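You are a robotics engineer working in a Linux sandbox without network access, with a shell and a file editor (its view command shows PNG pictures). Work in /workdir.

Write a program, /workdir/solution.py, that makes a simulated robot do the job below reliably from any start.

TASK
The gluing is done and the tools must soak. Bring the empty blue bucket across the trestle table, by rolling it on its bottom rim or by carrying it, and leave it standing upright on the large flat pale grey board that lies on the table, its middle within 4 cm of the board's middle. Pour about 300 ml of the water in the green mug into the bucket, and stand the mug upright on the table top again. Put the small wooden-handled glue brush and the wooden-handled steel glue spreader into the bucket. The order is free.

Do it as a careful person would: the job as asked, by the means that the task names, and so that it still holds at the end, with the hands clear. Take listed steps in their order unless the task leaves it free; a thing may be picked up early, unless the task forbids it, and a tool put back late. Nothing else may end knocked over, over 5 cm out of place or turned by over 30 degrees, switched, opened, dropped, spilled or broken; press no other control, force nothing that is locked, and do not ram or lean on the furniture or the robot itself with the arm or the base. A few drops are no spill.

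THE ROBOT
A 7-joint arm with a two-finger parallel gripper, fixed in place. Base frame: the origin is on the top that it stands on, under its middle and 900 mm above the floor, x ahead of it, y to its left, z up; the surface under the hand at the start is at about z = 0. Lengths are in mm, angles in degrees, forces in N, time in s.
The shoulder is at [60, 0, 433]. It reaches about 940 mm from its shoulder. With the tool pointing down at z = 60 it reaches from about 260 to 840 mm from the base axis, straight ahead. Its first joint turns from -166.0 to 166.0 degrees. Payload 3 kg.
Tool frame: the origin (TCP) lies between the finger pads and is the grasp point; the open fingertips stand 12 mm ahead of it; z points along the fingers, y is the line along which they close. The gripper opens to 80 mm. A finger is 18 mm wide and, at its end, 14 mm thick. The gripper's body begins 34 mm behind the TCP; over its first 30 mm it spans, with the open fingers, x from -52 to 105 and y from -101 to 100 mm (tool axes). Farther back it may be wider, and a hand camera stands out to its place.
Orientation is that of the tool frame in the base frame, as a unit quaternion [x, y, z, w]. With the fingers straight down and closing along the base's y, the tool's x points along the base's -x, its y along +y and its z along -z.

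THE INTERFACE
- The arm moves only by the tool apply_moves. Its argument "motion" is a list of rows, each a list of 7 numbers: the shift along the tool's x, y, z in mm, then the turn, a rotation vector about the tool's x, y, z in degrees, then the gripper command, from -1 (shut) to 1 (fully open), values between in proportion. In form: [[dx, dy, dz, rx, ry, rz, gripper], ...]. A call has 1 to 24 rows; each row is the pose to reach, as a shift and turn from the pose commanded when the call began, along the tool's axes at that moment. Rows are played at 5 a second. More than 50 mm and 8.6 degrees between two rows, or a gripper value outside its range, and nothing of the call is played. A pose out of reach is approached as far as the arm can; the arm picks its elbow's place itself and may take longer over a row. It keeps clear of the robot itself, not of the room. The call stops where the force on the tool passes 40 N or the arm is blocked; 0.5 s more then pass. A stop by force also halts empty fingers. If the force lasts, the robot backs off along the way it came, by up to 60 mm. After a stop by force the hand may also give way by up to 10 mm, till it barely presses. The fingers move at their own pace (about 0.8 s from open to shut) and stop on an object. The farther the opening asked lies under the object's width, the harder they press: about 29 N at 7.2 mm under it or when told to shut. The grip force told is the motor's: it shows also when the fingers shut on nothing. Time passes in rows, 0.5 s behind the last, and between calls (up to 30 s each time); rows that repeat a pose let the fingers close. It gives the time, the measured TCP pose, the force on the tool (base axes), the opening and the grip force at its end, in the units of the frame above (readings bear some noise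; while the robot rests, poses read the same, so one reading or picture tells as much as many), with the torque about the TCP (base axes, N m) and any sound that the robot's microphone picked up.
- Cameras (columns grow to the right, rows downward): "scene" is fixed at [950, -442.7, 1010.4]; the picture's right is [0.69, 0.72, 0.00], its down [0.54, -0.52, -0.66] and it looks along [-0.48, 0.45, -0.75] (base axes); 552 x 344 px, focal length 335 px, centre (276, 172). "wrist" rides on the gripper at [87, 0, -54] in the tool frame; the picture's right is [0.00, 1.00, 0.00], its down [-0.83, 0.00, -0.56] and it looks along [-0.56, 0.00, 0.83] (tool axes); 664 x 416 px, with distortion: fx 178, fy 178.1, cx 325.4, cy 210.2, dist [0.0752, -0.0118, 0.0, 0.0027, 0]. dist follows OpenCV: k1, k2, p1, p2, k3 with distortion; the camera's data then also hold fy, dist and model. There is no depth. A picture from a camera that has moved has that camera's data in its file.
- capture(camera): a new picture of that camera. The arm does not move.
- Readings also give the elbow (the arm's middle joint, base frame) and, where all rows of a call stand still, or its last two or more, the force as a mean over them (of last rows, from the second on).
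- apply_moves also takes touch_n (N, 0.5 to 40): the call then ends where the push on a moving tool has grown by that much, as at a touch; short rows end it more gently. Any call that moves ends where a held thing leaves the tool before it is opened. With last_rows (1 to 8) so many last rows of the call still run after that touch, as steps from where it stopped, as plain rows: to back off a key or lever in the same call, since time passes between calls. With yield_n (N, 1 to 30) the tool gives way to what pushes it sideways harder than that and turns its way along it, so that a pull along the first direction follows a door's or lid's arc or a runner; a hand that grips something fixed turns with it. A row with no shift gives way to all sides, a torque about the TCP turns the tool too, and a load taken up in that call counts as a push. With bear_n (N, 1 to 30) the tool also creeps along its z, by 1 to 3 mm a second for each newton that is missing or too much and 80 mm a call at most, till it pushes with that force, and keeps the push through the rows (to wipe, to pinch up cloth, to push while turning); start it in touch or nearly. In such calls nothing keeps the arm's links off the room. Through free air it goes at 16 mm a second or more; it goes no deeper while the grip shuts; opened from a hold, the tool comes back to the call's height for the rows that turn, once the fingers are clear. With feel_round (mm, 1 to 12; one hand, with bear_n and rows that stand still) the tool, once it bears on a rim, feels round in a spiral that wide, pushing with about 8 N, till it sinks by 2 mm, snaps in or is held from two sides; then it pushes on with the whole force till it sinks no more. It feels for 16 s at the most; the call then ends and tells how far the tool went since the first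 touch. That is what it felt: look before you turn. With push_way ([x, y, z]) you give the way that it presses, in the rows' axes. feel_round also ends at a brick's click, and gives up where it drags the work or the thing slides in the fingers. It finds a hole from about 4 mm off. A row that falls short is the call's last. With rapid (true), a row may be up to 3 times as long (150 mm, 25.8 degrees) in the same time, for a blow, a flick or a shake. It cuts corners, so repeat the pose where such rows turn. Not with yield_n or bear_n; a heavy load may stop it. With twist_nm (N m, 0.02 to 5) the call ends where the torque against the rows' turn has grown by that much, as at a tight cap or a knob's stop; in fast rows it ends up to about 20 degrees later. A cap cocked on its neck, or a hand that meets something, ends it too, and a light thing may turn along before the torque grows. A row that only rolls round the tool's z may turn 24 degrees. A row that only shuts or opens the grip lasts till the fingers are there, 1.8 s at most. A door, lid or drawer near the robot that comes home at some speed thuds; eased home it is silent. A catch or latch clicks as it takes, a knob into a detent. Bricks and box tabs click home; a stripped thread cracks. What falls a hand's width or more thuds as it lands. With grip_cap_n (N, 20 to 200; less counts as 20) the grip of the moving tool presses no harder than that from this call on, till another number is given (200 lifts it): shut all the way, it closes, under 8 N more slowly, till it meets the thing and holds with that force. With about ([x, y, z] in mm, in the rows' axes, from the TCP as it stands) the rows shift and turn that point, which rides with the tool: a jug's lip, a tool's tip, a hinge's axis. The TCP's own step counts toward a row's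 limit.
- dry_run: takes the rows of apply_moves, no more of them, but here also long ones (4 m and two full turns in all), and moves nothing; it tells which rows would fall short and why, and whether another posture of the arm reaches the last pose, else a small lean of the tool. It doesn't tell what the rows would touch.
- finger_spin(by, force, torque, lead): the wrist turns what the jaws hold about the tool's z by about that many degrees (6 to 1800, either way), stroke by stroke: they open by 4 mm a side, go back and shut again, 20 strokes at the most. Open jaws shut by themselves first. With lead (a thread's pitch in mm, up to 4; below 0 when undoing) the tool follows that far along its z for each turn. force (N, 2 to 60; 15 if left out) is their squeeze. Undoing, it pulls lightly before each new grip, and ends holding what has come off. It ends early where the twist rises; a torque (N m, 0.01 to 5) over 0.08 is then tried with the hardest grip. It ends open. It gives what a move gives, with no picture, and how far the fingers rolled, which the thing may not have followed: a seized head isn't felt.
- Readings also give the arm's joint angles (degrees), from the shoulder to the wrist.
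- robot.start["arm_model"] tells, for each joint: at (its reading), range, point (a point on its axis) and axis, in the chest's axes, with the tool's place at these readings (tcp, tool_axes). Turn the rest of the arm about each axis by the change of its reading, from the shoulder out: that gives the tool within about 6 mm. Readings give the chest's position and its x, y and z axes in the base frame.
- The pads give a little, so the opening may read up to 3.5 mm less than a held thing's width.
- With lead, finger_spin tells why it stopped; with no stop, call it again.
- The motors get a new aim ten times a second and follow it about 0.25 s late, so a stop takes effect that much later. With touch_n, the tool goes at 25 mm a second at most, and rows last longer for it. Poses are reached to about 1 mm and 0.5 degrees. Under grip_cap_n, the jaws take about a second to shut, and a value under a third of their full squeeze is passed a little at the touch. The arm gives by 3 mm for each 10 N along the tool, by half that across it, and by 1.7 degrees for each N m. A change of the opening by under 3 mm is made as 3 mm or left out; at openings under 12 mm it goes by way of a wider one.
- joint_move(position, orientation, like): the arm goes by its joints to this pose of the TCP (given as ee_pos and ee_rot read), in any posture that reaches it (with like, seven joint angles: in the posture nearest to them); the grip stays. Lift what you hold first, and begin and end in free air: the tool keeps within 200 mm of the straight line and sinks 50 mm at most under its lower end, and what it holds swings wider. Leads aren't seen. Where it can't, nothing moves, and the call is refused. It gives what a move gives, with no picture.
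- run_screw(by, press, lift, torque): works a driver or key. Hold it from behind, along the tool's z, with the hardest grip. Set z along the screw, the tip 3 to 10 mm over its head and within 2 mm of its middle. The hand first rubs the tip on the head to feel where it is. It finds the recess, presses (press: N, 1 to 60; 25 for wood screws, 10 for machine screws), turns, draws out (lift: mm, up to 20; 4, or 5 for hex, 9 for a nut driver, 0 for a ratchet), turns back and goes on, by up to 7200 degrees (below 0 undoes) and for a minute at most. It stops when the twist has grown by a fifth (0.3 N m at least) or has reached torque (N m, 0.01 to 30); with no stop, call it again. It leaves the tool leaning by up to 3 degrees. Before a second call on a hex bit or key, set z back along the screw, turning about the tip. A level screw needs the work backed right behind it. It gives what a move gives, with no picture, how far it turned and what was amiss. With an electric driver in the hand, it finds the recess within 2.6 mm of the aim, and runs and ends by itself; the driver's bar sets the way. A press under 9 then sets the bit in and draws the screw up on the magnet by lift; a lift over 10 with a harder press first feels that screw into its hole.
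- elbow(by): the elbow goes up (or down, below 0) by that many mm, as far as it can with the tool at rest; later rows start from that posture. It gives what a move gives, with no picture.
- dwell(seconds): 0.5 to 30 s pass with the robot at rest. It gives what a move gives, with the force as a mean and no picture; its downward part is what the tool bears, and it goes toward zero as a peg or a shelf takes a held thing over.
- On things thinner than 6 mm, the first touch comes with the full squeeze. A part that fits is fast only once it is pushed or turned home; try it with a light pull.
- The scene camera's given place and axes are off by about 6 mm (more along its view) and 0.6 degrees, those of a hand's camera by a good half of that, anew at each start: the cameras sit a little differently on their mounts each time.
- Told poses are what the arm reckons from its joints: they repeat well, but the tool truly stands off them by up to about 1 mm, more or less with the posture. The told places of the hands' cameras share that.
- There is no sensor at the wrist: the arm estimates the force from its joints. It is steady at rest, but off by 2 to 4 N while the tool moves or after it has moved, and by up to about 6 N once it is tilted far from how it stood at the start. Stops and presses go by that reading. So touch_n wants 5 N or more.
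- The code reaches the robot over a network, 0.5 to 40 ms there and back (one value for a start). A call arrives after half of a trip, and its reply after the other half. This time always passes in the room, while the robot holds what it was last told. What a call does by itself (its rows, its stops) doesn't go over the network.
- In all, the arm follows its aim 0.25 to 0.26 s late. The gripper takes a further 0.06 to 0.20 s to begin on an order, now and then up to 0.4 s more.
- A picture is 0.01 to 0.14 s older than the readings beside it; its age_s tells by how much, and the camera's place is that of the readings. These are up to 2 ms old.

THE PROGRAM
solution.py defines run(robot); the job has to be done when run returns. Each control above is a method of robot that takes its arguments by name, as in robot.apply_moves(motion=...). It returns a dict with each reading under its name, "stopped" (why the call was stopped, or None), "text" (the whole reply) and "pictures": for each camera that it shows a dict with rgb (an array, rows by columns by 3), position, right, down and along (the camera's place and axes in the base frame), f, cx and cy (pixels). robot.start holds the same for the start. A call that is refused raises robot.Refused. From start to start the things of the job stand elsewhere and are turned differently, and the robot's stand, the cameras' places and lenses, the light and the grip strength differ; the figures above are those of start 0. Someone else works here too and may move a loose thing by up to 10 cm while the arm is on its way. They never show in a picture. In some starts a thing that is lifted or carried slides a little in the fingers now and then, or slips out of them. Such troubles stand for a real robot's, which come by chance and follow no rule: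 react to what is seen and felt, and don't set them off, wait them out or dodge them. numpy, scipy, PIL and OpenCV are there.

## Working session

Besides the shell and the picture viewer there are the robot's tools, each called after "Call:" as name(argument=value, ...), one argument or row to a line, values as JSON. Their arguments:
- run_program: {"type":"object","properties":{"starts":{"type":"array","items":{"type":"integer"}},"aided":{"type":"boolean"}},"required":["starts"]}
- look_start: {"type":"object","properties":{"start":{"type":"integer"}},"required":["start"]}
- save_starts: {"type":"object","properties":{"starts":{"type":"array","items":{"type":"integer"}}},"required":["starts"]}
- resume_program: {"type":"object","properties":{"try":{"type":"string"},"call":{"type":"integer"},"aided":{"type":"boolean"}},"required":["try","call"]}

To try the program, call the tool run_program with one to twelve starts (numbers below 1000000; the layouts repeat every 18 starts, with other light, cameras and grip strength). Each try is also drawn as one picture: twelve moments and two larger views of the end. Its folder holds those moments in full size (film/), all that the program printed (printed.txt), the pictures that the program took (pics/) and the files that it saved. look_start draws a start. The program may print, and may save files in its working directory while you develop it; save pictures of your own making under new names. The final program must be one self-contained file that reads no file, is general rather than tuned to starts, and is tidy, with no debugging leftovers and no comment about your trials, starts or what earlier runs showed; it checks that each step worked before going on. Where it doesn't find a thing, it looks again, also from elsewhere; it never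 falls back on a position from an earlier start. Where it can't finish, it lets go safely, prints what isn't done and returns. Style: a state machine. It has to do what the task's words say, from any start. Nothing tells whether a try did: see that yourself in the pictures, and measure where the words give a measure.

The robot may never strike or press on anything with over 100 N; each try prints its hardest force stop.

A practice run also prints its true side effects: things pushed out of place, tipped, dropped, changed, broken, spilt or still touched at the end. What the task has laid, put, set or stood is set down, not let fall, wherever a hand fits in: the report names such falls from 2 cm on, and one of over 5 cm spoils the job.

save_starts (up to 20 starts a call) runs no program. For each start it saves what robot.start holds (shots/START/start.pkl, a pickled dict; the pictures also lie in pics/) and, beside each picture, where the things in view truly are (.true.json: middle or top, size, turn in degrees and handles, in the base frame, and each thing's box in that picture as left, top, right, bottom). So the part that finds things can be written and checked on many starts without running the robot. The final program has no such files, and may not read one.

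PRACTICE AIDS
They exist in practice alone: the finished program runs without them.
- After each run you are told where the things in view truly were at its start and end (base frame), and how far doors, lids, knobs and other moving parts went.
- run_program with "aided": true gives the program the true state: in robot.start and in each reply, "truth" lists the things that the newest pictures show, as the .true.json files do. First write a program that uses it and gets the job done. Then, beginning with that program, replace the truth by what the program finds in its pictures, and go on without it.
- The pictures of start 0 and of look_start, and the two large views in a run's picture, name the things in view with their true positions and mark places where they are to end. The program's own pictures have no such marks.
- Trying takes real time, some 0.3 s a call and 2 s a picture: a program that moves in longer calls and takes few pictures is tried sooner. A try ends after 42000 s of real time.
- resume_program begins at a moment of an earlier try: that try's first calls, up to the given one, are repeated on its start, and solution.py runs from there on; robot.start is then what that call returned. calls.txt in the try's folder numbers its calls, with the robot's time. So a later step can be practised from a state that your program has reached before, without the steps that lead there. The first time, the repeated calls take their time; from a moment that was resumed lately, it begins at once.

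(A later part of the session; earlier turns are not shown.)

```bash
cd /workdir && cat dev/tail.py dev/lg.sh dev/pics.py dev/lib.py dev/data.py dev/t11.py; ls runs | tail -30; ls runs/010_start1
```

```text
# ======================= development tail (not part of the final program)
import json as _json, time as _time, traceback as _tb, pickle as _pk
np.set_printoptions(suppress=True, precision=1, linewidth=220)
_LOG = open("log.txt", "w")
_S = dict(t=0.0, truth={}, n=0, pic=0, poured=False)
def _log(*a):
    print(f"[{_S['t']:6.1f} c{_S['n']}]", *a, file=_LOG, flush=True)
def _f(x):
    if isinstance(x, (float, np.floating)): return f"{x:.2f}"
    if isinstance(x, np.ndarray): return str(x) if x.size < 10 else f"<{x.shape}>"
    if isinstance(x, Tool) or isinstance(x, Round): return x.name
    if isinstance(x, dict): return "{" + ", ".join(f"{_f(k)}: {_f(v)}" for k, v in x.items()) + "}"
    if isinstance(x, (tuple, list)): return "(" + ", ".join(_f(v) for v in x) + ")"
    if isinstance(x, View): return "view"
    return str(x)
class _Proxy:
    def __init__(self, r):
        self._r = r; self.start = r.start; self.Refused = r.Refused
        self._note(r.start)
    def _note(self, rep):
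        _S['t'] = rep.get('time_s', _S['t'])
        for t in rep.get('truth') or []:
            _S['truth'][t['name']] = t
    def __getattr__(self, name):
        def call(**k):
            _S['n'] += 1
            try:
                rep = getattr(self._r, name)(**k)
            except self.Refused as e:
                _log("  REFUSED", name, e); raise
            self._note(rep)
            if name == 'capture':
                _S['pic'] += 1
                tr = {t['name']: (np.array(t['centre']), t.get('yaw')) for t in rep.get('truth') or [] if 'centre' in t}
                _log("  capture", k, "pic", _S['pic'], _f({n: v for n, v in tr.items()}) if VERBOSE else "")
                _S['last'] = rep.get('truth')
            else:
                _S['rep'] = rep
                _log("  ", name, len(k.get('motion', [])), {a: b for a, b in k.items() if a == 'touch_n'}, "->", np.array(rep['ee_pos']),
                     "w", rep['gripper_width'], "F", np.array(rep['contact_force']), "q", np.round(rep['joint angles']).astype(int), rep.get('stopped') or "", rep.get('sound') or "")
            return rep
        return call
def _watch(name, show=lambda a: ""):
    fn = globals()[name]
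    def wrapped(*a, **k):
        t0 = _time.process_time(); r = fn(*a, **k)
        _log(f"  {name}", show(a), "=>", _f(r), f"({_time.process_time() - t0:.1f}s)")
        return r
    globals()[name] = wrapped
_SHOTS = []
_look = Arm.look
def _look2(self):
    v = _look(self)
    _SHOTS.append(dict(pic=_S['pic'], place=self.pose.place.tolist(), axes=self.pose.axes.tolist(), width=self.width, state=_S.get('state'),
                       mount=None if self.mount is None else self.mount.tolist(), truth=_S.get('last'), t=_S['t']))
    _json.dump(_SHOTS, open("shots.json", "w"))
    return v
Arm.look = _look2
for _n in ("find_round", "outline_fit"): _watch(_n, lambda a: a[1].name)
def _tr(name):
    t = _S['truth'].get(name)
    return "" if t is None else f"{name} true {t['centre']} yaw {t['yaw']} tilt {t.get('tilt')}"
_watch("likeness", lambda a: _tr({'bucket': 'washing bucket', 'mug': 'mug'}[a[2].name]))
for _n in ("find_board", "find_tools", "fit_mount", "handle_bearing", "water_in_mug"): _watch(_n)
_watch("tool_in_hand", lambda a: _tr(a[1].name))
_rank = Planner.rank
def _rank2(self, options, posts):
    t0 = _time.process_time(); r = _rank(self, options, posts)
    _log("  rank", len(options), "->", len(r), (_f(r[0].detail) + " q " + str(np.round(r[0].posture))) if r else "", f"({_time.process_time() - t0:.1f}s)")
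    return r
Planner.rank = _rank2
def _state(name):
    fn = getattr(Job, name)
    def wrapped(self):
        _S['state'] = name
        _log("STATE", name)
        try:
            return fn(self)
        except Setback as e:
            _log("SETBACK", name, e); raise
        except Exception:
            _log("ERROR", _tb.format_exc()); raise
    wrapped.__name__ = name
    setattr(Job, name, wrapped)
if NO_POUR:
    _pour, _pouring, _wim = Job.pour, pouring, water_in_mug
    def _pour2(self):
        global pouring
        pouring = lambda b, w, s, t: _pouring(b, w, s, min(t, 8))
        self.held = self.held._replace(plan=self.held.plan._replace(detail=self.held.plan.detail[:2] + (8,)))
        keep = self.water; self.water = 735
        try:
            r = _pour(self); _S['poured'] = True
            return r
        finally:
            pouring = _pouring; self.water = keep
    Job.pour = _pour2
    def water_in_mug(*a):
        r = _wim(*a)
        return r if r is None or not _S['poured'] else r - 300
for _n in STATES.split(): _state(_n)
_lay = Job.lay_down
def _lay2(self, plan):
    self.arm.look(); _log("  before laying", _tr(self.held.thing.name), self.arm.pose.place)
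    return _lay(self, plan)
Job.lay_down = _lay2
def run(robot):
    job = Job(_Proxy(robot))
    job.run()
    _log("END", _f(job.bucket), _f(job.board), "water", job.first_water, job.water, dict(job.visits))
#!/bin/bash
# lg.sh run from_call to_call
awk -v a=$2 -v b=$3 '{match($0,/c[0-9]+\]/); n=substr($0,RSTART+1,RLENGTH-2)+0; if(n>=a&&n<=b) print}' /workdir/runs/$1/log.txt | grep -v " rank 1 " | sed -E 's/capture \{.camera.: .(\w+).\}/\1/; s/apply_moves/mv/; s/joint_move 0/jm/; s/\{\} //' | cut -c1-${4:-150}
import sys; sys.path.insert(0,'/tmp')
from data import *
from mont import mont
S=run_shots(sys.argv[1]); mont([S[int(k)]['file'] for k in sys.argv[4:]],'/tmp/m.png',int(sys.argv[2]),float(sys.argv[3]))
import glob
exec(''.join(open(f).read() for f in sorted(glob.glob('/workdir/src/[a-z]_*.py'))))
from data import *
def V(x): return View(x['pic'],Pose(x['p'],x['R']),x['w'])
def tc(x,n):
    t=x['T'].get(n)
    if t is None: return None
    c=np.array(t['centre'],float)
    if n=='mug': c=c+heading(t['yaw'])*21.5
    return c
def RV(x,mount=None):
    v=View(load(x['file']),Pose(x['p'],x['R']),x['w'])
    m=mount if mount is not None else x['mount']
    return v if m is None else v.mounted(np.array(m))
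import json, glob, numpy as np
from PIL import Image
np.set_printoptions(suppress=True,precision=2,linewidth=200)
def load(path):
    d=json.load(open(path.replace('.png','.json'))); d['rgb']=np.array(Image.open(path).convert('RGB')); return d
def shots(s):
    run=f'/workdir/runs/007_start{s}'
    S=[json.loads(l[5:]) for l in open(run+'/printed.txt') if l.startswith('SHOT')]
    F=sorted(glob.glob(run+'/pics/*_wrist.png'))[1:]
    for x,f in zip(S,F):
        x['pic']=load(f); x['file']=f; x['p']=np.array(x['p']); x['R']=np.array(x['R']); x['T']={t['name']:t for t in x['truth']}
    return S
def scene(s): return load(f'/workdir/runs/007_start{s}/pics/000_scene.png')
def run_shots(run):
    run=f'/workdir/runs/{run}'
    S=json.load(open(run+'/shots.json')); F=sorted(glob.glob(run+'/pics/*_wrist.png'),key=lambda f:int(f.split('/')[-1].split('_')[0]))[1:]
    out={}
    for x,f in zip(S,F):
        x['file']=f; x['p']=np.array(x['place']); x['R']=np.array(x['axes']); x['w']=x['width']
        x['T']={t['name']:t for t in x['truth'] or []}; out[x['pic']]=x
    return out
from lib import *
import pickle, sys, time
class FakeRobot:
    class Refused(Exception): pass
for s in map(int,sys.argv[1:]):
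    st=pickle.load(open(f'/workdir/shots/{s}/start.pkl','rb'))
    T={t['name']:t for t in json.load(open(glob.glob(f'/workdir/shots/{s}/pics/*scene.true.json')[0]))['things']}
    r=FakeRobot(); r.start=st
    j=Job(r); t0=time.time()
    c=lambda n: at_height(T[n]['centre'],0)
    j.bucket=c('washing bucket'); j.board=Board(at_height(c('board offcut'),8),T['board offcut']['yaw'])
    j.mug=c('mug')+heading(T['mug']['yaw'])*21.5; j.mug_handle=None
    out=[]
    def pw(thing,foot,plan): out.append((thing.name,plan.detail,np.round(plan.posture)))
    j.pinch_wall=pw
    try: j.grip_bucket()
    except Setback as e: out.append(str(e))
    j.bucket=j.board.middle; j.mug_handle=T['mug']['yaw']+180; j.first_water=400
    try: j.grip_mug()
    except Setback as e: out.append(str(e))
    print(s, 'bucket r',round(span(c('washing bucket'))),'board r',round(span(j.bucket)),'mug r',round(span(j.mug)),f'{time.time()-t0:.1f}s')
    for o in out: print('   ',o)
    for tool in (BRUSH,SPREADER):
        if tool.name not in T: print('   no',tool.name); continue
        ly=Lying(c(tool.name),T[tool.name]['yaw'])
        pl=j.planner.rank([Option(approach(tool_pinch(ly,end_grip(tool))))],j.posts())
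        options=[]
        for rank, flip, lean, roll in product(range(len(tool.stations)), (0, 180), range(-40, 20, 8), (0, -7, 7)):
            grip = ToolGrip(tool.stations[rank], flip, lean, roll)
            pose = tool_pinch(ly, grip)
            if pose.place[2] + (HAND_CORNERS @ pose.axes[2]).min() > 9:
                options.append(Option(approach(pose), - 4 * rank - 0.1 * abs(lean) - abs(roll), grip))
        pp=j.planner.rank(options,j.posts())
        print('   ',tool.name,'r',round(span(ly.middle)),'rel yaw',round(wrap(ly.yaw-bearing(ly.middle))),'end grip',bool(pl),'ferry',len(pp),pp[0].detail if pp else None)
    for yaw_ok in [sum(bool(j.planner.rank([Option([Pose(at_height(l.place,518),l.axes),raised(l,150),l])],j.posts(without=BUCKET))) for l in [lowering(j.bucket,y,np.array([150,0,110.]),54) for y in range(0,360,10)])]:
        print('    lowering yaws ok',yaw_ok)
004_start2
005_start4
006_start1
006_start2
006_start3
006_start5
006_start6
007_start18
007_start19
007_start20
007_start21
007_start22
007_start23
007_start24
007_start25
007_start26
008_start0
008_start1
008_start17
008_start2
009_start0
009_start17
009_start2
009_start3
010_start0
010_start1
010_start16
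010_start17
010_start2
010_start3
calls.txt
film
film.png
log.txt
pics
printed.txt
shots.json
solution.py
```

```bash
cd /workdir && grep -n "REFUSED\|SETBACK" runs/010_start*/log.txt | cut -c1-260; dev/lg.sh 010_start1 0 30 200
```

```text
runs/010_start1/log.txt:41:[  29.0 c17]   REFUSED joint_move it found no way there; nothing moved
runs/010_start1/log.txt:98:[  47.4 c31]   REFUSED joint_move it found no way there; nothing moved
runs/010_start1/log.txt:155:[  66.7 c45]   REFUSED joint_move it found no way there; nothing moved
runs/010_start1/log.txt:212:[  85.7 c59]   REFUSED joint_move it found no way there; nothing moved
runs/010_start1/log.txt:269:[ 104.9 c73]   REFUSED joint_move it found no way there; nothing moved
runs/010_start1/log.txt:326:[ 123.9 c87]   REFUSED joint_move it found no way there; nothing moved
runs/010_start1/log.txt:383:[ 142.2 c101]   REFUSED joint_move it found no way there; nothing moved
runs/010_start1/log.txt:440:[ 161.3 c115]   REFUSED joint_move it found no way there; nothing moved
runs/010_start1/log.txt:497:[ 179.3 c129]   REFUSED joint_move it found no way there; nothing moved
runs/010_start1/log.txt:554:[ 196.4 c143]   REFUSED joint_move it found no way there; nothing moved
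runs/010_start1/log.txt:611:[ 213.8 c157]   REFUSED joint_move it found no way there; nothing moved
runs/010_start1/log.txt:668:[ 231.2 c171]   REFUSED joint_move it found no way there; nothing moved
runs/010_start16/log.txt:191:[ 207.1 c104] SETBACK grip_tool the glue brush no longer lies where it was
runs/010_start16/log.txt:272:[ 283.0 c147]   REFUSED joint_move it found no way there; nothing moved
runs/010_start16/log.txt:334:[ 318.2 c169] SETBACK grip_tool stopped in row 7: the held thing left the tool; the commanded pose is now the measured one
runs/010_start16/log.txt:386:[ 366.8 c197] SETBACK soak_tool the glue brush has slid in the fingers
runs/010_start17/log.txt:138:[ 150.0 c75] SETBACK return_mug the arm fell short of its aim
runs/010_start2/log.txt:205:[ 228.0 c114] SETBACK soak_tool the glue brush has slid in the fingers
runs/010_start2/log.txt:267:[ 293.6 c149] SETBACK soak_tool the glue brush has slid in the fingers
runs/010_start2/log.txt:329:[ 359.9 c184] SETBACK soak_tool the glue brush has slid in the fingers
runs/010_start3/log.txt:241:[ 269.4 c133] SETBACK grip_tool the glue brush no longer lies where it was
[   0.0 c0] STATE survey
[   1.1 c1]    mv 3 -> [392.  122.6 517.4] w 80.1 F [0. 0. 0.] q [ 26 -38  -4 141  -3  77  23]  
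[   3.5 c2]    jm -> [239.3 514.1 542.9] w 80.1 F [-0.9  0.9 -0.3] q [ 64   9   7  89   1 100   6]  
[   3.5 c3]   wrist pic 1 {washing bucket: ([457. -31. 125.], 136.00), board offcut: ([ 64. 416.   4.], -48.00), mug: ([405. 233.  60.], 95.00), glue brush: ([803. 115.   8.], 97.00), glue spreader: (
[   6.1 c4]    jm -> [558.6  98.1 542.5] w 80.1 F [-1.4  0.  -0.7] q [18  2 -7 97  1 98  1]  
[   6.1 c5]   wrist pic 2 {washing bucket: ([457. -31. 125.], 136.00), board offcut: ([ 64. 416.   4.], -48.00), mug: ([405. 233.  60.], 95.00), glue brush: ([803. 115.   8.], 97.00), glue spreader: (
[   8.7 c6]    jm -> [ 401.1 -401.3  542.9] w 80.1 F [-0.5  0.3  0.9] q [-44   5  -6  93  -1  99  -4]  
[   8.7 c7]   wrist pic 3 {washing bucket: ([457. -31. 125.], 136.00), board offcut: ([ 64. 416.   4.], -48.00), mug: ([405. 233.  60.], 95.00), glue brush: ([803. 115.   8.], 97.00), glue spreader: (
[   8.7 c7]   find_round bucket => [457.1 -29.4   0. ] (0.1s)
[   8.7 c7]   find_round mug => [403. 256.   0.] (0.2s)
[   8.7 c7]   handle_bearing  => -84.00 (0.0s)
[   8.7 c7]   find_tools  => {glue spreader: ([566.1 293.5   0. ], 133.96), glue brush: ([803.8 114.3   0. ], 96.52)} (3.1s)
[   8.7 c8]   scene pic 4 {washing bucket: ([457. -31. 125.], 136.00), board offcut: ([ 64. 416.   4.], -48.00), mug: ([405. 233.  60.], 95.00), glue brush: ([803. 115.   8.], 97.00), glue spreader: (
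[   8.7 c8]   find_round jar => [ 704. -253.    0.] (0.2s)
[   8.7 c8]   find_board  => ([ 54.4 423.9   8. ], 128) (1.8s)
[   8.7 c8] STATE inspect_bucket
[  16.7 c9]    jm -> [456.8 -28.7 419.7] w 80.1 F [-1.9 -0.2  0.3] q [ -6 -26   2 147   1  59  59]  
[  16.7 c10]   wrist pic 5 {washing bucket: ([457. -31. 125.], 136.00), board offcut: ([ 64. 416.   4.], -48.00), mug: ([405. 233.  60.], 95.00), glue brush: ([803. 115.   8.], 97.00), glue spreader: 
[  19.9 c11]    jm -> [457.5 -29.3 420. ] w 80.1 F [-2.4  2.5  0.7] q [ -3 -25  -1 146  -1  59 -45]  
[  19.9 c12]   wrist pic 6 {washing bucket: ([457. -31. 125.], 136.00), board offcut: ([ 64. 416.   4.], -48.00), mug: ([405. 233.  60.], 95.00), glue brush: ([803. 115.   8.], 97.00), glue spreader: 
[  23.6 c13]    jm -> [457.3 -29.2 419.8] w 80.1 F [-1.5  0.4 -1.1] q [   0  -26   -4  146   -2   59 -164]  
[  23.6 c14]   wrist pic 7 {washing bucket: ([457. -31. 125.], 136.00), board offcut: ([ 64. 416.   4.], -48.00), mug: ([405. 233.  60.], 95.00), glue brush: ([803. 115.   8.], 97.00), glue spreader: 
[  23.6 c14]   find_round bucket => [458.9 -31.8   0. ] (0.1s)
[  23.6 c14]   find_round bucket => [455.6 -27.2   0. ] (0.1s)
[  23.6 c14]   find_round bucket => [453.1 -30.    0. ] (0.1s)
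[  23.6 c14]   fit_mount  => [-0.4 -0.6  0.6  0.4 -0.2 -0.1] (0.0s)
[  23.6 c14]   find_round bucket => [455.8 -30.8   0. ] (0.1s)
[  23.6 c14]   find_round bucket => [454.5 -30.2   0. ] (0.1s)
[  23.6 c14]   find_round bucket => [456.7 -30.    0. ] (0.1s)
[  23.6 c14] STATE inspect_board
[  29.0 c15]    jm -> [339.4 360.  543.1] w 80.1 F [-0.5  0.2  0. ] q [ 44  -8   6 109   2  96   4]  
[  29.0 c16]   wrist pic 8 {washing bucket: ([457. -31. 125.], 136.00), board offcut: ([ 64. 416.   4.], -48.00), mug: ([405. 233.  60.], 95.00), glue brush: ([803. 115.   8.], 97.00), glue spreader: 
[  29.0 c17]   REFUSED joint_move it found no way there; nothing moved
[  29.0 c17] ERROR Traceback (most recent call last):
  File "solution.py", line 1420, in wrapped
    return fn(self)
  File "solution.py", line 1073, in inspect_board
    flanks = self.sweep(span(middle), 620, bearing(middle) + np.array([-36, 36]))
  File "solution.py", line 932, in sweep
    return [self.go_and_look([camera_at(at_height(heading(angle) * radius, height), angle, -17)], "look round")
            ~~~~~~~~~~~~~~~~^^^^^^^^^^^^^^^^^^^^^^^^^^^^^^^^^^^^^^^^^^^^^^^^^^^^^^^^^^^^^^^^^^^^^^^^^^^^^^^^^^^
  File "solution.py", line 926, in go_and_look
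    self.arm.fly(self.planner.choose([Option([pose]) for pose in poses], self.posts(), aim), height)
    ~~~~~~~~~~~~^^^^^^^^^^^^^^^^^^^^^^^^^^^^^^^^^^^^^^^^^^^^^^^^^^^^^^^^^^^^^^^^^^^^^^^^^^^^^^^^^^^^
  File "solution.py", line 746, in fly
    stopped = self._note(self.robot.joint_move(
                         ~~~~~~~~~~~~~~~~~~~~~^
        position=pose.place.tolist(), orientation=Rotation.from_matrix(pose.axes).as_quat().tolist(),
        ^^^^^^^^^^^^^^^^^^^^^^^^^^^^^^^^^^^^^^^^^^^^^^^^^^^^^^^^^^^^^^^^^^^^^^^^^^^^^^^^^^^^^^^^^^^^^
        like=plan.posture.tolist()))
        ^^^^^^^^^^^^^^^^^^^^^^^^^^^
  File "solution.py", line 1370, in call
    rep = getattr(self._r, name)(**k)
    return self._answer()
           ~~~~~~~~~~~~^^
Refused: it found no way there; nothing moved

[  29.0 c17] STATE recover
[  30.3 c18]    mv 3 -> [339.2 360.2 542.8] w 80.1 F [-0.9  0.3 -0.6] q [ 44  -8   7 109   2  96   4]  
[  30.3 c18] STATE survey
[  31.4 c19]    mv 3 -> [339.2 360.2 542.8] w 80.1 F [-1.   0.4 -0.6] q [ 44  -8   7 109   2  96   4]  
[  32.7 c20]    jm -> [239.4 514.1 542.9] w 80.1 F [-1.  -0.3 -0.7] q [ 64   9   7  88   1 100   6]  
[  32.7 c21]   wrist pic 9 {washing bucket: ([457. -31. 125.], 136.00), board offcut: ([ 64. 416.   4.], -48.00), mug: ([405. 233.  60.], 95.00), glue brush: ([803. 115.   8.], 97.00), glue spreader: 
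[  35.0 c22]    jm -> [558.7  98.2 542.8] w 80.1 F [-1.3  1.2  1.1] q [15  2 -4 98  0 98  1]  
[  35.0 c23]   wrist pic 10 {washing bucket: ([457. -31. 125.], 136.00), board offcut: ([ 64. 416.   4.], -48.00), mug: ([405. 233.  60.], 95.00), glue brush: ([803. 115.   8.], 97.00), glue spreader:
[  38.2 c24]    jm -> [ 401.6 -399.8  543.2] w 80.1 F [-1.4  0.4  1.2] q [-41   5  -8  93   0  98  -5]  
[  38.2 c25]   wrist pic 11 {washing bucket: ([457. -31. 125.], 136.00), board offcut: ([ 64. 416.   4.], -48.00), mug: ([405. 233.  60.], 95.00), glue brush: ([803. 115.   8.], 97.00), glue spreader:
[  38.2 c25]   find_round bucket => [453.1 -33.1   0. ] (0.1s)
[  38.2 c25]   find_round mug => [401.7 251.7   0. ] (0.2s)
[  38.2 c25]   handle_bearing  => -84.00 (0.0s)
[  38.2 c25]   find_tools  => {glue spreader: ([784.6 211.6   0. ], 277.00)} (2.9s)
[  38.2 c26]   scene pic 12 {washing bucket: ([457. -31. 125.], 136.00), board offcut: ([ 64. 416.   4.], -48.00), mug: ([405. 233.  60.], 95.00), glue brush: ([803. 115.   8.], 97.00), glue spreader:
[  38.2 c26]   find_round jar => [ 700.  -253.8    0. ] (0.2s)
[  38.2 c26] STATE inspect_bucket
[  44.9 c27]    jm -> [453.  -32.9 420. ] w 80.1 F [-1.4  0.1  0.3] q [ -5 -26   0 147   0  59 -20]  
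[  44.9 c28]   wrist pic 13 {washing bucket: ([457. -31. 125.], 136.00), board offcut: ([ 64. 416.   4.], -48.00), mug: ([405. 233.  60.], 95.00), glue brush: ([803. 115.   8.], 97.00), glue spreader:
[  44.9 c28]   find_round bucket => [454.2 -30.8   0. ] (0.1s)
[  44.9 c28] STATE inspect_board
[  47.4 c29]    jm -> [338.8 360.6 543.5] w 80.1 F [ 0.   1.1 -0.3] q [ 45  -8   7 108   2  96   4]  
[  47.4 c30]   wrist pic 14 {washing bucket: ([457. -31. 125.], 136.00), board offcut: ([ 64. 416.   4.], -48.00), mug: ([405. 233.  60.], 95.00), glue brush: ([803. 115.   8.], 97.00), glue spreader:
  File "solution.py", line 1420, in wrapped
    return fn(self)
  File "solution.py", line 1073, in inspect_board
    flanks = self.sweep(span(middle), 620, bearing(middle) + np.array([-36, 36]))
  File "solution.py", line 932, in sweep
    return [self.go_and_look([camera_at(at_height(heading(angle) * radius, height), angle, -17)], "look round")
            ~~~~~~~~~~~~~~~~^^^^^^^^^^^^^^^^^^^^^^^^^^^^^^^^^^^^^^^^^^^^^^^^^^^^^^^^^^^^^^^^^^^^^^^^^^^^^^^^^^^
  File "solution.py", line 926, in go_and_look
    self.arm.fly(self.planner.choose([Option([pose]) for pose in poses], self.posts(), aim), height)
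    ~~~~~~~~~~~~^^^^^^^^^^^^^^^^^^^^^^^^^^^^^^^^^^^^^^^^^^^^^^^^^^^^^^^^^^^^^^^^^^^^^^^^^^^^^^^^^^^^
  File "solution.py", line 746, in fly
    stopped = self._note(self.robot.joint_move(
                         ~~~~~~~~~~~~~~~~~~~~~^
        position=pose.place.tolist(), orientation=Rotation.from_matrix(pose.axes).as_quat().tolist(),
        ^^^^^^^^^^^^^^^^^^^^^^^^^^^^^^^^^^^^^^^^^^^^^^^^^^^^^^^^^^^^^^^^^^^^^^^^^^^^^^^^^^^^^^^^^^^^^
        like=plan.posture.tolist()))
        ^^^^^^^^^^^^^^^^^^^^^^^^^^^
  File "solution.py", line 1370, in call
    rep = getattr(self._r, name)(**k)
    return self._answer()
           ~~~~~~~~~~~~^^
Refused: it found no way there; nothing moved

  File "solution.py", line 1420, in wrapped
    return fn(self)
  File "solution.py", line 1073, in inspect_board
    flanks = self.sweep(span(middle), 620, bearing(middle) + np.array([-36, 36]))
  File "solution.py", line 932, in sweep
    return [self.go_and_look([camera_at(at_height(heading(angle) * radius, height), angle, -17)], "look round")
            ~~~~~~~~~~~~~~~~^^^^^^^^^^^^^^^^^^^^^^^^^^^^^^^^^^^^^^^^^^^^^^^^^^^^^^^^^^^^^^^^^^^^^^^^^^^^^^^^^^^
  File "solution.py", line 926, in go_and_look
    self.arm.fly(self.planner.choose([Option([pose]) for pose in poses], self.posts(), aim), height)
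    ~~~~~~~~~~~~^^^^^^^^^^^^^^^^^^^^^^^^^^^^^^^^^^^^^^^^^^^^^^^^^^^^^^^^^^^^^^^^^^^^^^^^^^^^^^^^^^^^
  File "solution.py", line 746, in fly
    stopped = self._note(self.robot.joint_move(
                         ~~~~~~~~~~~~~~~~~~~~~^
        position=pose.place.tolist(), orientation=Rotation.from_matrix(pose.axes).as_quat().tolist(),
        ^^^^^^^^^^^^^^^^^^^^^^^^^^^^^^^^^^^^^^^^^^^^^^^^^^^^^^^^^^^^^^^^^^^^^^^^^^^^^^^^^^^^^^^^^^^^^
        like=plan.posture.tolist()))
        ^^^^^^^^^^^^^^^^^^^^^^^^^^^
  File "solution.py", line 1370, in call
    rep = getattr(self._r, name)(**k)
    return self._answer()
           ~~~~~~~~~~~~^^
Refused: it found no way there; nothing moved

  File "solution.py", line 1420, in wrapped
    return fn(self)
  File "solution.py", line 1073, in inspect_board
    flanks = self.sweep(span(middle), 620, bearing(middle) + np.array([-36, 36]))
  File "solution.py", line 932, in sweep
    return [self.go_and_look([camera_at(at_height(heading(angle) * radius, height), angle, -17)], "look round")
            ~~~~~~~~~~~~~~~~^^^^^^^^^^^^^^^^^^^^^^^^^^^^^^^^^^^^^^^^^^^^^^^^^^^^^^^^^^^^^^^^^^^^^^^^^^^^^^^^^^^
  File "solution.py", line 926, in go_and_look
    self.arm.fly(self.planner.choose([Option([pose]) for pose in poses], self.posts(), aim), height)
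    ~~~~~~~~~~~~^^^^^^^^^^^^^^^^^^^^^^^^^^^^^^^^^^^^^^^^^^^^^^^^^^^^^^^^^^^^^^^^^^^^^^^^^^^^^^^^^^^^
  File "solution.py", line 746, in fly
    stopped = self._note(self.robot.joint_move(
                         ~~~~~~~~~~~~~~~~~~~~~^
        position=pose.place.tolist(), orientation=Rotation.from_matrix(pose.axes).as_quat().tolist(),
        ^^^^^^^^^^^^^^^^^^^^^^^^^^^^^^^^^^^^^^^^^^^^^^^^^^^^^^^^^^^^^^^^^^^^^^^^^^^^^^^^^^^^^^^^^^^^^
        like=plan.posture.tolist()))
        ^^^^^^^^^^^^^^^^^^^^^^^^^^^
  File "solution.py", line 1370, in call
    rep = getattr(self._r, name)(**k)
    return self._answer()
           ~~~~~~~~~~~~^^
Refused: it found no way there; nothing moved

  File "solution.py", line 1420, in wrapped
    return fn(self)
  File "solution.py", line 1073, in inspect_board
    flanks = self.sweep(span(middle), 620, bearing(middle) + np.array([-36, 36]))
  File "solution.py", line 932, in sweep
    return [self.go_and_look([camera_at(at_height(heading(angle) * radius, height), angle, -17)], "look round")
            ~~~~~~~~~~~~~~~~^^^^^^^^^^^^^^^^^^^^^^^^^^^^^^^^^^^^^^^^^^^^^^^^^^^^^^^^^^^^^^^^^^^^^^^^^^^^^^^^^^^
  File "solution.py", line 926, in go_and_look
    self.arm.fly(self.planner.choose([Option([pose]) for pose in poses], self.posts(), aim), height)
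    ~~~~~~~~~~~~^^^^^^^^^^^^^^^^^^^^^^^^^^^^^^^^^^^^^^^^^^^^^^^^^^^^^^^^^^^^^^^^^^^^^^^^^^^^^^^^^^^^
  File "solution.py", line 746, in fly
    stopped = self._note(self.robot.joint_move(
                         ~~~~~~~~~~~~~~~~~~~~~^
        position=pose.place.tolist(), orientation=Rotation.from_matrix(pose.axes).as_quat().tolist(),
        ^^^^^^^^^^^^^^^^^^^^^^^^^^^^^^^^^^^^^^^^^^^^^^^^^^^^^^^^^^^^^^^^^^^^^^^^^^^^^^^^^^^^^^^^^^^^^
        like=plan.posture.tolist()))
        ^^^^^^^^^^^^^^^^^^^^^^^^^^^
  File "solution.py", line 1370, in call
    rep = getattr(self._r, name)(**k)
    return self._answer()
           ~~~~~~~~~~~~^^
Refused: it found no way there; nothing moved

  File "solution.py", line 1420, in wrapped
    return fn(self)
  File "solution.py", line 1073, in inspect_board
    flanks = self.sweep(span(middle), 620, bearing(middle) + np.array([-36, 36]))
  File "solution.py", line 932, in sweep
    return [self.go_and_look([camera_at(at_height(heading(angle) * radius, height), angle, -17)], "look round")
            ~~~~~~~~~~~~~~~~^^^^^^^^^^^^^^^^^^^^^^^^^^^^^^^^^^^^^^^^^^^^^^^^^^^^^^^^^^^^^^^^^^^^^^^^^^^^^^^^^^^
  File "solution.py", line 926, in go_and_look
    self.arm.fly(self.planner.choose([Option([pose]) for pose in poses], self.posts(), aim), height)
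    ~~~~~~~~~~~~^^^^^^^^^^^^^^^^^^^^^^^^^^^^^^^^^^^^^^^^^^^^^^^^^^^^^^^^^^^^^^^^^^^^^^^^^^^^^^^^^^^^
  File "solution.py", line 746, in fly
    stopped = self._note(self.robot.joint_move(
                         ~~~~~~~~~~~~~~~~~~~~~^
        position=pose.place.tolist(), orientation=Rotation.from_matrix(pose.axes).as_quat().tolist(),
        ^^^^^^^^^^^^^^^^^^^^^^^^^^^^^^^^^^^^^^^^^^^^^^^^^^^^^^^^^^^^^^^^^^^^^^^^^^^^^^^^^^^^^^^^^^^^^
        like=plan.posture.tolist()))
        ^^^^^^^^^^^^^^^^^^^^^^^^^^^
  File "solution.py", line 1370, in call
    rep = getattr(self._r, name)(**k)
    return self._answer()
           ~~~~~~~~~~~~^^
Refused: it found no way there; nothing moved

  File "solution.py", line 1420, in wrapped
    return fn(self)
  File "solution.py", line 1073, in inspect_board
    flanks = self.sweep(span(middle), 620, bearing(middle) + np.array([-36, 36]))
  File "solution.py", line 932, in sweep
    return [self.go_and_look([camera_at(at_height(heading(angle) * radius, height), angle, -17)], "look round")
            ~~~~~~~~~~~~~~~~^^^^^^^^^^^^^^^^^^^^^^^^^^^^^^^^^^^^^^^^^^^^^^^^^^^^^^^^^^^^^^^^^^^^^^^^^^^^^^^^^^^
  File "solution.py", line 926, in go_and_look
    self.arm.fly(self.planner.choose([Option([pose]) for pose in poses], self.posts(), aim), height)
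    ~~~~~~~~~~~~^^^^^^^^^^^^^^^^^^^^^^^^^^^^^^^^^^^^^^^^^^^^^^^^^^^^^^^^^^^^^^^^^^^^^^^^^^^^^^^^^^^^
  File "solution.py", line 746, in fly
    stopped = self._note(self.robot.joint_move(
                         ~~~~~~~~~~~~~~~~~~~~~^
        position=pose.place.tolist(), orientation=Rotation.from_matrix(pose.axes).as_quat().tolist(),
        ^^^^^^^^^^^^^^^^^^^^^^^^^^^^^^^^^^^^^^^^^^^^^^^^^^^^^^^^^^^^^^^^^^^^^^^^^^^^^^^^^^^^^^^^^^^^^
        like=plan.posture.tolist()))
        ^^^^^^^^^^^^^^^^^^^^^^^^^^^
  File "solution.py", line 1370, in call
    rep = getattr(self._r, name)(**k)
    return self._answer()
           ~~~~~~~~~~~~^^
Refused: it found no way there; nothing moved

  File "solution.py", line 1420, in wrapped
    return fn(self)
  File "solution.py", line 1073, in inspect_board
    flanks = self.sweep(span(middle), 620, bearing(middle) + np.array([-36, 36]))
  File "solution.py", line 932, in sweep
    return [self.go_and_look([camera_at(at_height(heading(angle) * radius, height), angle, -17)], "look round")
            ~~~~~~~~~~~~~~~~^^^^^^^^^^^^^^^^^^^^^^^^^^^^^^^^^^^^^^^^^^^^^^^^^^^^^^^^^^^^^^^^^^^^^^^^^^^^^^^^^^^
  File "solution.py", line 926, in go_and_look
    self.arm.fly(self.planner.choose([Option([pose]) for pose in poses], self.posts(), aim), height)
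    ~~~~~~~~~~~~^^^^^^^^^^^^^^^^^^^^^^^^^^^^^^^^^^^^^^^^^^^^^^^^^^^^^^^^^^^^^^^^^^^^^^^^^^^^^^^^^^^^
  File "solution.py", line 746, in fly
    stopped = self._note(self.robot.joint_move(
                         ~~~~~~~~~~~~~~~~~~~~~^
        position=pose.place.tolist(), orientation=Rotation.from_matrix(pose.axes).as_quat().tolist(),
        ^^^^^^^^^^^^^^^^^^^^^^^^^^^^^^^^^^^^^^^^^^^^^^^^^^^^^^^^^^^^^^^^^^^^^^^^^^^^^^^^^^^^^^^^^^^^^
        like=plan.posture.tolist()))
        ^^^^^^^^^^^^^^^^^^^^^^^^^^^
  File "solution.py", line 1370, in call
    rep = getattr(self._r, name)(**k)
    return self._answer()
           ~~~~~~~~~~~~^^
Refused: it found no way there; nothing moved

  File "solution.py", line 1420, in wrapped
    return fn(self)
  File "solution.py", line 1073, in inspect_board
    flanks = self.sweep(span(middle), 620, bearing(middle) + np.array([-36, 36]))
  File "solution.py", line 932, in sweep
    return [self.go_and_look([camera_at(at_height(heading(angle) * radius, height), angle, -17)], "look round")
            ~~~~~~~~~~~~~~~~^^^^^^^^^^^^^^^^^^^^^^^^^^^^^^^^^^^^^^^^^^^^^^^^^^^^^^^^^^^^^^^^^^^^^^^^^^^^^^^^^^^
  File "solution.py", line 926, in go_and_look
    self.arm.fly(self.planner.choose([Option([pose]) for pose in poses], self.posts(), aim), height)
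    ~~~~~~~~~~~~^^^^^^^^^^^^^^^^^^^^^^^^^^^^^^^^^^^^^^^^^^^^^^^^^^^^^^^^^^^^^^^^^^^^^^^^^^^^^^^^^^^^
  File "solution.py", line 746, in fly
    stopped = self._note(self.robot.joint_move(
                         ~~~~~~~~~~~~~~~~~~~~~^
        position=pose.place.tolist(), orientation=Rotation.from_matrix(pose.axes).as_quat().tolist(),
        ^^^^^^^^^^^^^^^^^^^^^^^^^^^^^^^^^^^^^^^^^^^^^^^^^^^^^^^^^^^^^^^^^^^^^^^^^^^^^^^^^^^^^^^^^^^^^
        like=plan.posture.tolist()))
        ^^^^^^^^^^^^^^^^^^^^^^^^^^^
  File "solution.py", line 1370, in call
    rep = getattr(self._r, name)(**k)
    return self._answer()
           ~~~~~~~~~~~~^^
Refused: it found no way there; nothing moved

  File "solution.py", line 1420, in wrapped
    return fn(self)
  File "solution.py", line 1073, in inspect_board
    flanks = self.sweep(span(middle), 620, bearing(middle) + np.array([-36, 36]))
  File "solution.py", line 932, in sweep
    return [self.go_and_look([camera_at(at_height(heading(angle) * radius, height), angle, -17)], "look round")
            ~~~~~~~~~~~~~~~~^^^^^^^^^^^^^^^^^^^^^^^^^^^^^^^^^^^^^^^^^^^^^^^^^^^^^^^^^^^^^^^^^^^^^^^^^^^^^^^^^^^
  File "solution.py", line 926, in go_and_look
    self.arm.fly(self.planner.choose([Option([pose]) for pose in poses], self.posts(), aim), height)
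    ~~~~~~~~~~~~^^^^^^^^^^^^^^^^^^^^^^^^^^^^^^^^^^^^^^^^^^^^^^^^^^^^^^^^^^^^^^^^^^^^^^^^^^^^^^^^^^^^
  File "solution.py", line 746, in fly
    stopped = self._note(self.robot.joint_move(
                         ~~~~~~~~~~~~~~~~~~~~~^
        position=pose.place.tolist(), orientation=Rotation.from_matrix(pose.axes).as_quat().tolist(),
        ^^^^^^^^^^^^^^^^^^^^^^^^^^^^^^^^^^^^^^^^^^^^^^^^^^^^^^^^^^^^^^^^^^^^^^^^^^^^^^^^^^^^^^^^^^^^^
        like=plan.posture.tolist()))
        ^^^^^^^^^^^^^^^^^^^^^^^^^^^
  File "solution.py", line 1370, in call
    rep = getattr(self._r, name)(**k)
    return self._answer()
           ~~~~~~~~~~~~^^
Refused: it found no way there; nothing moved

  File "solution.py", line 1420, in wrapped
    return fn(self)
  File "solution.py", line 1073, in inspect_board
    flanks = self.sweep(span(middle), 620, bearing(middle) + np.array([-36, 36]))
  File "solution.py", line 932, in sweep
    return [self.go_and_look([camera_at(at_height(heading(angle) * radius, height), angle, -17)], "look round")
            ~~~~~~~~~~~~~~~~^^^^^^^^^^^^^^^^^^^^^^^^^^^^^^^^^^^^^^^^^^^^^^^^^^^^^^^^^^^^^^^^^^^^^^^^^^^^^^^^^^^
  File "solution.py", line 926, in go_and_look
    self.arm.fly(self.planner.choose([Option([pose]) for pose in poses], self.posts(), aim), height)
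    ~~~~~~~~~~~~^^^^^^^^^^^^^^^^^^^^^^^^^^^^^^^^^^^^^^^^^^^^^^^^^^^^^^^^^^^^^^^^^^^^^^^^^^^^^^^^^^^^
  File "solution.py", line 746, in fly
    stopped = self._note(self.robot.joint_move(
                         ~~~~~~~~~~~~~~~~~~~~~^
        position=pose.place.tolist(), orientation=Rotation.from_matrix(pose.axes).as_quat().tolist(),
        ^^^^^^^^^^^^^^^^^^^^^^^^^^^^^^^^^^^^^^^^^^^^^^^^^^^^^^^^^^^^^^^^^^^^^^^^^^^^^^^^^^^^^^^^^^^^^
        like=plan.posture.tolist()))
        ^^^^^^^^^^^^^^^^^^^^^^^^^^^
  File "solution.py", line 1370, in call
    rep = getattr(self._r, name)(**k)
    return self._answer()
           ~~~~~~~~~~~~^^
Refused: it found no way there; nothing moved

  File "solution.py", line 1420, in wrapped
    return fn(self)
  File "solution.py", line 1073, in inspect_board
    flanks = self.sweep(span(middle), 620, bearing(middle) + np.array([-36, 36]))
  File "solution.py", line 932, in sweep
    return [self.go_and_look([camera_at(at_height(heading(angle) * radius, height), angle, -17)], "look round")
            ~~~~~~~~~~~~~~~~^^^^^^^^^^^^^^^^^^^^^^^^^^^^^^^^^^^^^^^^^^^^^^^^^^^^^^^^^^^^^^^^^^^^^^^^^^^^^^^^^^^
  File "solution.py", line 926, in go_and_look
    self.arm.fly(self.planner.choose([Option([pose]) for pose in poses], self.posts(), aim), height)
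    ~~~~~~~~~~~~^^^^^^^^^^^^^^^^^^^^^^^^^^^^^^^^^^^^^^^^^^^^^^^^^^^^^^^^^^^^^^^^^^^^^^^^^^^^^^^^^^^^
  File "solution.py", line 746, in fly
    stopped = self._note(self.robot.joint_move(
                         ~~~~~~~~~~~~~~~~~~~~~^
        position=pose.place.tolist(), orientation=Rotation.from_matrix(pose.axes).as_quat().tolist(),
        ^^^^^^^^^^^^^^^^^^^^^^^^^^^^^^^^^^^^^^^^^^^^^^^^^^^^^^^^^^^^^^^^^^^^^^^^^^^^^^^^^^^^^^^^^^^^^
        like=plan.posture.tolist()))
        ^^^^^^^^^^^^^^^^^^^^^^^^^^^
  File "solution.py", line 1370, in call
    rep = getattr(self._r, name)(**k)
    return self._answer()
           ~~~~~~~~~~~~^^
Refused: it found no way there; nothing moved
```

```bash
cd /workdir && dev/lg.sh 010_start17 55 90 200
```

```text
[ 102.7 c55]    mv 8 -> [552.6 159.4 400.2] w 79.9 F [ 1.7  1.2 -3.8] q [ 18  12   2 105  -5  89  -9]  
[ 104.3 c56]    jm -> [485.5 173.4 422.7] w 79.9 F [ 0.7  0.7 -2.1] q [ 19 -15   4 136  -3  58  -5]  
[ 105.8 c57]    mv 3 -> [485.7 173.4 422.5] w 35.9 F [ 0.7  0.7 -2.3] q [ 19 -15   4 136  -3  58  -5]  
[ 109.3 c58]    mv 14 -> [486.2 173.4 155.6] w 35.9 F [ 0.1  1.2 -2.8] q [ 20  19   2 144 -14  17   4]  
[ 109.3 c59]   wrist pic 22 {washing bucket: ([184. 339. 133.], -134.00), board offcut: ([180. 319.   4.], -34.00), mug: ([487. 123.  60.], 21.00), glue brush: ([924.  25.   8.], -18.00), glue spreade
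[ 109.3 c59]   outline_fit mug => (0.84, [510.3 132.7   0. ]) (0.1s)
[ 112.6 c60]    mv 13 {'touch_n': 8} -> [485.9 173.2  93.7] w 35.9 F [ 0.7  1.9 -3.4] q [ 22  30  -2 141 -17   9   8]  
[ 114.5 c61]    mv 5 -> [485.8 173.2  93.8] w 4.6 F [-0.8  2.6 -3.3] q [ 22  30  -2 141 -17   9   8]  
[ 114.5 c62]   wrist pic 23 {washing bucket: ([184. 339. 133.], -134.00), board offcut: ([180. 319.   4.], -34.00), mug: ([487. 125.  60.], 21.00), glue brush: ([924.  25.   8.], -18.00), glue spreade
[ 114.5 c62] STATE pour
[ 117.3 c63]    mv 11 -> [485.6 173.6 144.4] w 4.6 F [ 2.3  1.3 -6.7] q [ 20  21   1 144 -14  16   5]  
[ 118.9 c64]    mv 5 -> [484.6 172.9 204. ] w 4.6 F [ 0.7  0.4 -7.2] q [ 18  11   4 146 -10  24   1]  
[ 118.9 c65]   wrist pic 24 {washing bucket: ([184. 339. 133.], -134.00), board offcut: ([180. 319.   4.], -34.00), mug: ([486. 124. 170.], 22.00), glue brush: ([924.  25.   8.], -18.00), glue spreade
[ 118.9 c65]   likeness mug true [486.0, 124.0, 170.0] yaw 22.0 tilt 0 => 0.99 (0.0s)
[ 124.3 c66]    mv 24 -> [398.9 264.4 422.3] w 4.6 F [-0.4  0.7 -9. ] q [ 26 -20  12 141   1  59  -4]  
[ 129.4 c67]    mv 23 -> [100.5 358.6 422.1] w 4.6 F [ 0.9  1.3 -6.7] q [ 54 -38  29 151  16  63  -6]  
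[ 129.4 c68]   wrist pic 25 {washing bucket: ([184. 339. 133.], -134.00), board offcut: ([180. 319.   4.], -34.00), mug: ([137. 326. 388.], 68.00), glue brush: ([924.  25.   8.], -18.00), glue spreade
[ 129.4 c68]   likeness mug true [137.0, 326.0, 388.0] yaw 68.0 tilt 0 => 0.96 (0.0s)
[ 129.4 c68]   outline_fit bucket => (0.95, [183.3 340.    8. ]) (0.1s)
[ 132.9 c69]    mv 14 -> [ 98.4 360.  422.3] w 4.6 F [ 1.1  1.5 -6.8] q [ 56 -36  24 151  21  64 -10]  
[ 136.4 c70]    dwell 0 -> [ 98.5 360.  422.3] w 4.6 F [ 1.   1.5 -6.8] q [ 56 -36  24 151  21  64 -10]  
[ 137.7 c71]    mv 4 -> [101.4 359.4 422.1] w 4.6 F [ 0.1  0.7 -7.7] q [ 54 -37  29 151  15  63  -6]  
[ 140.2 c72]    dwell 0 -> [101.2 359.3 422. ] w 4.6 F [ 0.1  0.7 -7.6] q [ 54 -37  29 151  15  63  -6]  
[ 140.2 c72] STATE return_mug
[ 140.2 c72]   rank 183 -> 146 [320.  30.   0.] q [ 76. -33.   8. 152.   1.  62.   6.] (0.1s)
[ 145.7 c73]    mv 24 -> [290.2 141.1 422.6] w 4.6 F [-0.1  1.6 -6.6] q [ 26 -54   7 164   2  70  -3]  
[ 147.4 c74]    mv 6 -> [304.5  73.8 421.6] w 4.6 F [ 1.2  1.5 -7.1] q [ 17 -58   2 166  -2  71  -2]  
[ 150.0 c75]    mv 18 -> [303.4  74.1 302.5] w 4.6 F [-0.3  0.8 -7.5] q [ 68 -74 -61 174 -62  79  42]  
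[ 150.0 c75] SETBACK return_mug the arm fell short of its aim
[ 150.0 c75] STATE recover
[ 156.1 c76]    mv 24 -> [426.6 136.  421.5] w 4.6 F [ 0.2  1.4 -7.3] q [ 92 -58 -58 144 -50  82  35]  
[ 158.2 c77]    mv 8 -> [484.6 172.7 421.9] w 4.6 F [ 0.9  0.8 -5.9] q [104 -50 -68 132 -50  79  30]  
[ 162.3 c78]    mv 18 -> [485.9 172.5 158.3] w 4.6 F [ 1.9  1.8 -5.8] q [ 127  -53 -111  137  -79   53   44]  
[ 167.8 c79]    mv 24 {'touch_n': 9} -> [485.2 173.5  93.7] w 4.6 F [ 1.4  2.8 -6.7] q [ 134  -59 -121  134  -88   50   49] stopped in row 24: the force on the tool changed by as much as was asked; th
[ 169.3 c80]    mv 3 -> [485.4 172.4  93.8] w 36.5 F [ 1.7  4.  -3.1] q [ 134  -59 -121  134  -88   50   49]  
[ 170.8 c81]    mv 5 -> [484.6 172.3 163.9] w 36.5 F [ 0.3  1.8 -2.4] q [ 126  -53 -110  138  -78   53   44]  
[ 172.0 c82]    mv 3 -> [484.8 172.3 163.6] w 36.5 F [ 0.3  1.9 -2.3] q [ 126  -53 -110  138  -78   53   44]  
[ 174.3 c83]    mv 9 -> [485.6 172.2 400.3] w 36.5 F [ 0.1  0.3 -2.1] q [104 -49 -70 134 -51  76  31]  
[ 174.3 c83] STATE survey
[ 175.8 c84]    mv 3 -> [485.4 172.3 400.3] w 79.9 F [ 0.2  0.4 -2.1] q [104 -49 -70 134 -51  76  31]  
[ 178.7 c85]    jm -> [239.6 513.7 542.4] w 79.9 F [ 0.3  3.6 -3.9] q [ 65   9   6  89   1 100   6]  
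[ 178.7 c86]   wrist pic 26 {washing bucket: ([184. 339. 133.], -134.00), board offcut: ([180. 319.   4.], -34.00), mug: ([486. 126.  60.], 21.00), glue brush: ([924.  25.   8.], -18.00), glue spreade
[ 181.1 c87]    jm -> [559.2  97.4 542.8] w 79.9 F [ 0.8  2.  -2.6] q [ 20   2 -10  97   1  98   1]  
[ 181.1 c88]   wrist pic 27 {washing bucket: ([184. 339. 133.], -134.00), board offcut: ([180. 319.   4.], -34.00), mug: ([486. 126.  60.], 21.00), glue brush: ([924.  25.   8.], -18.00), glue spreade
[ 183.9 c89]    jm -> [ 400.9 -401.6  543.5] w 79.9 F [ 0.7  1.9 -2.7] q [-43   5  -7  93  -1  99  -4]  
[ 183.9 c90]   wrist pic 28 {washing bucket: ([184. 339. 133.], -134.00), board offcut: ([180. 319.   4.], -34.00), mug: ([486. 126.  60.], 21.00), glue brush: ([924.  25.   8.], -18.00), glue spreade
[ 183.9 c90]   find_round bucket => [180.  335.7   0. ] (0.1s)
[ 183.9 c90]   find_round mug => [505. 135.   0.] (0.1s)
[ 183.9 c90]   handle_bearing  => -156.00 (0.0s)
[ 183.9 c90]   find_tools  => {glue spreader: ([678.9 106.2   0. ], 219.52), glue brush: ([925.3  26.3   0. ], 341.80)} (1.9s)
```

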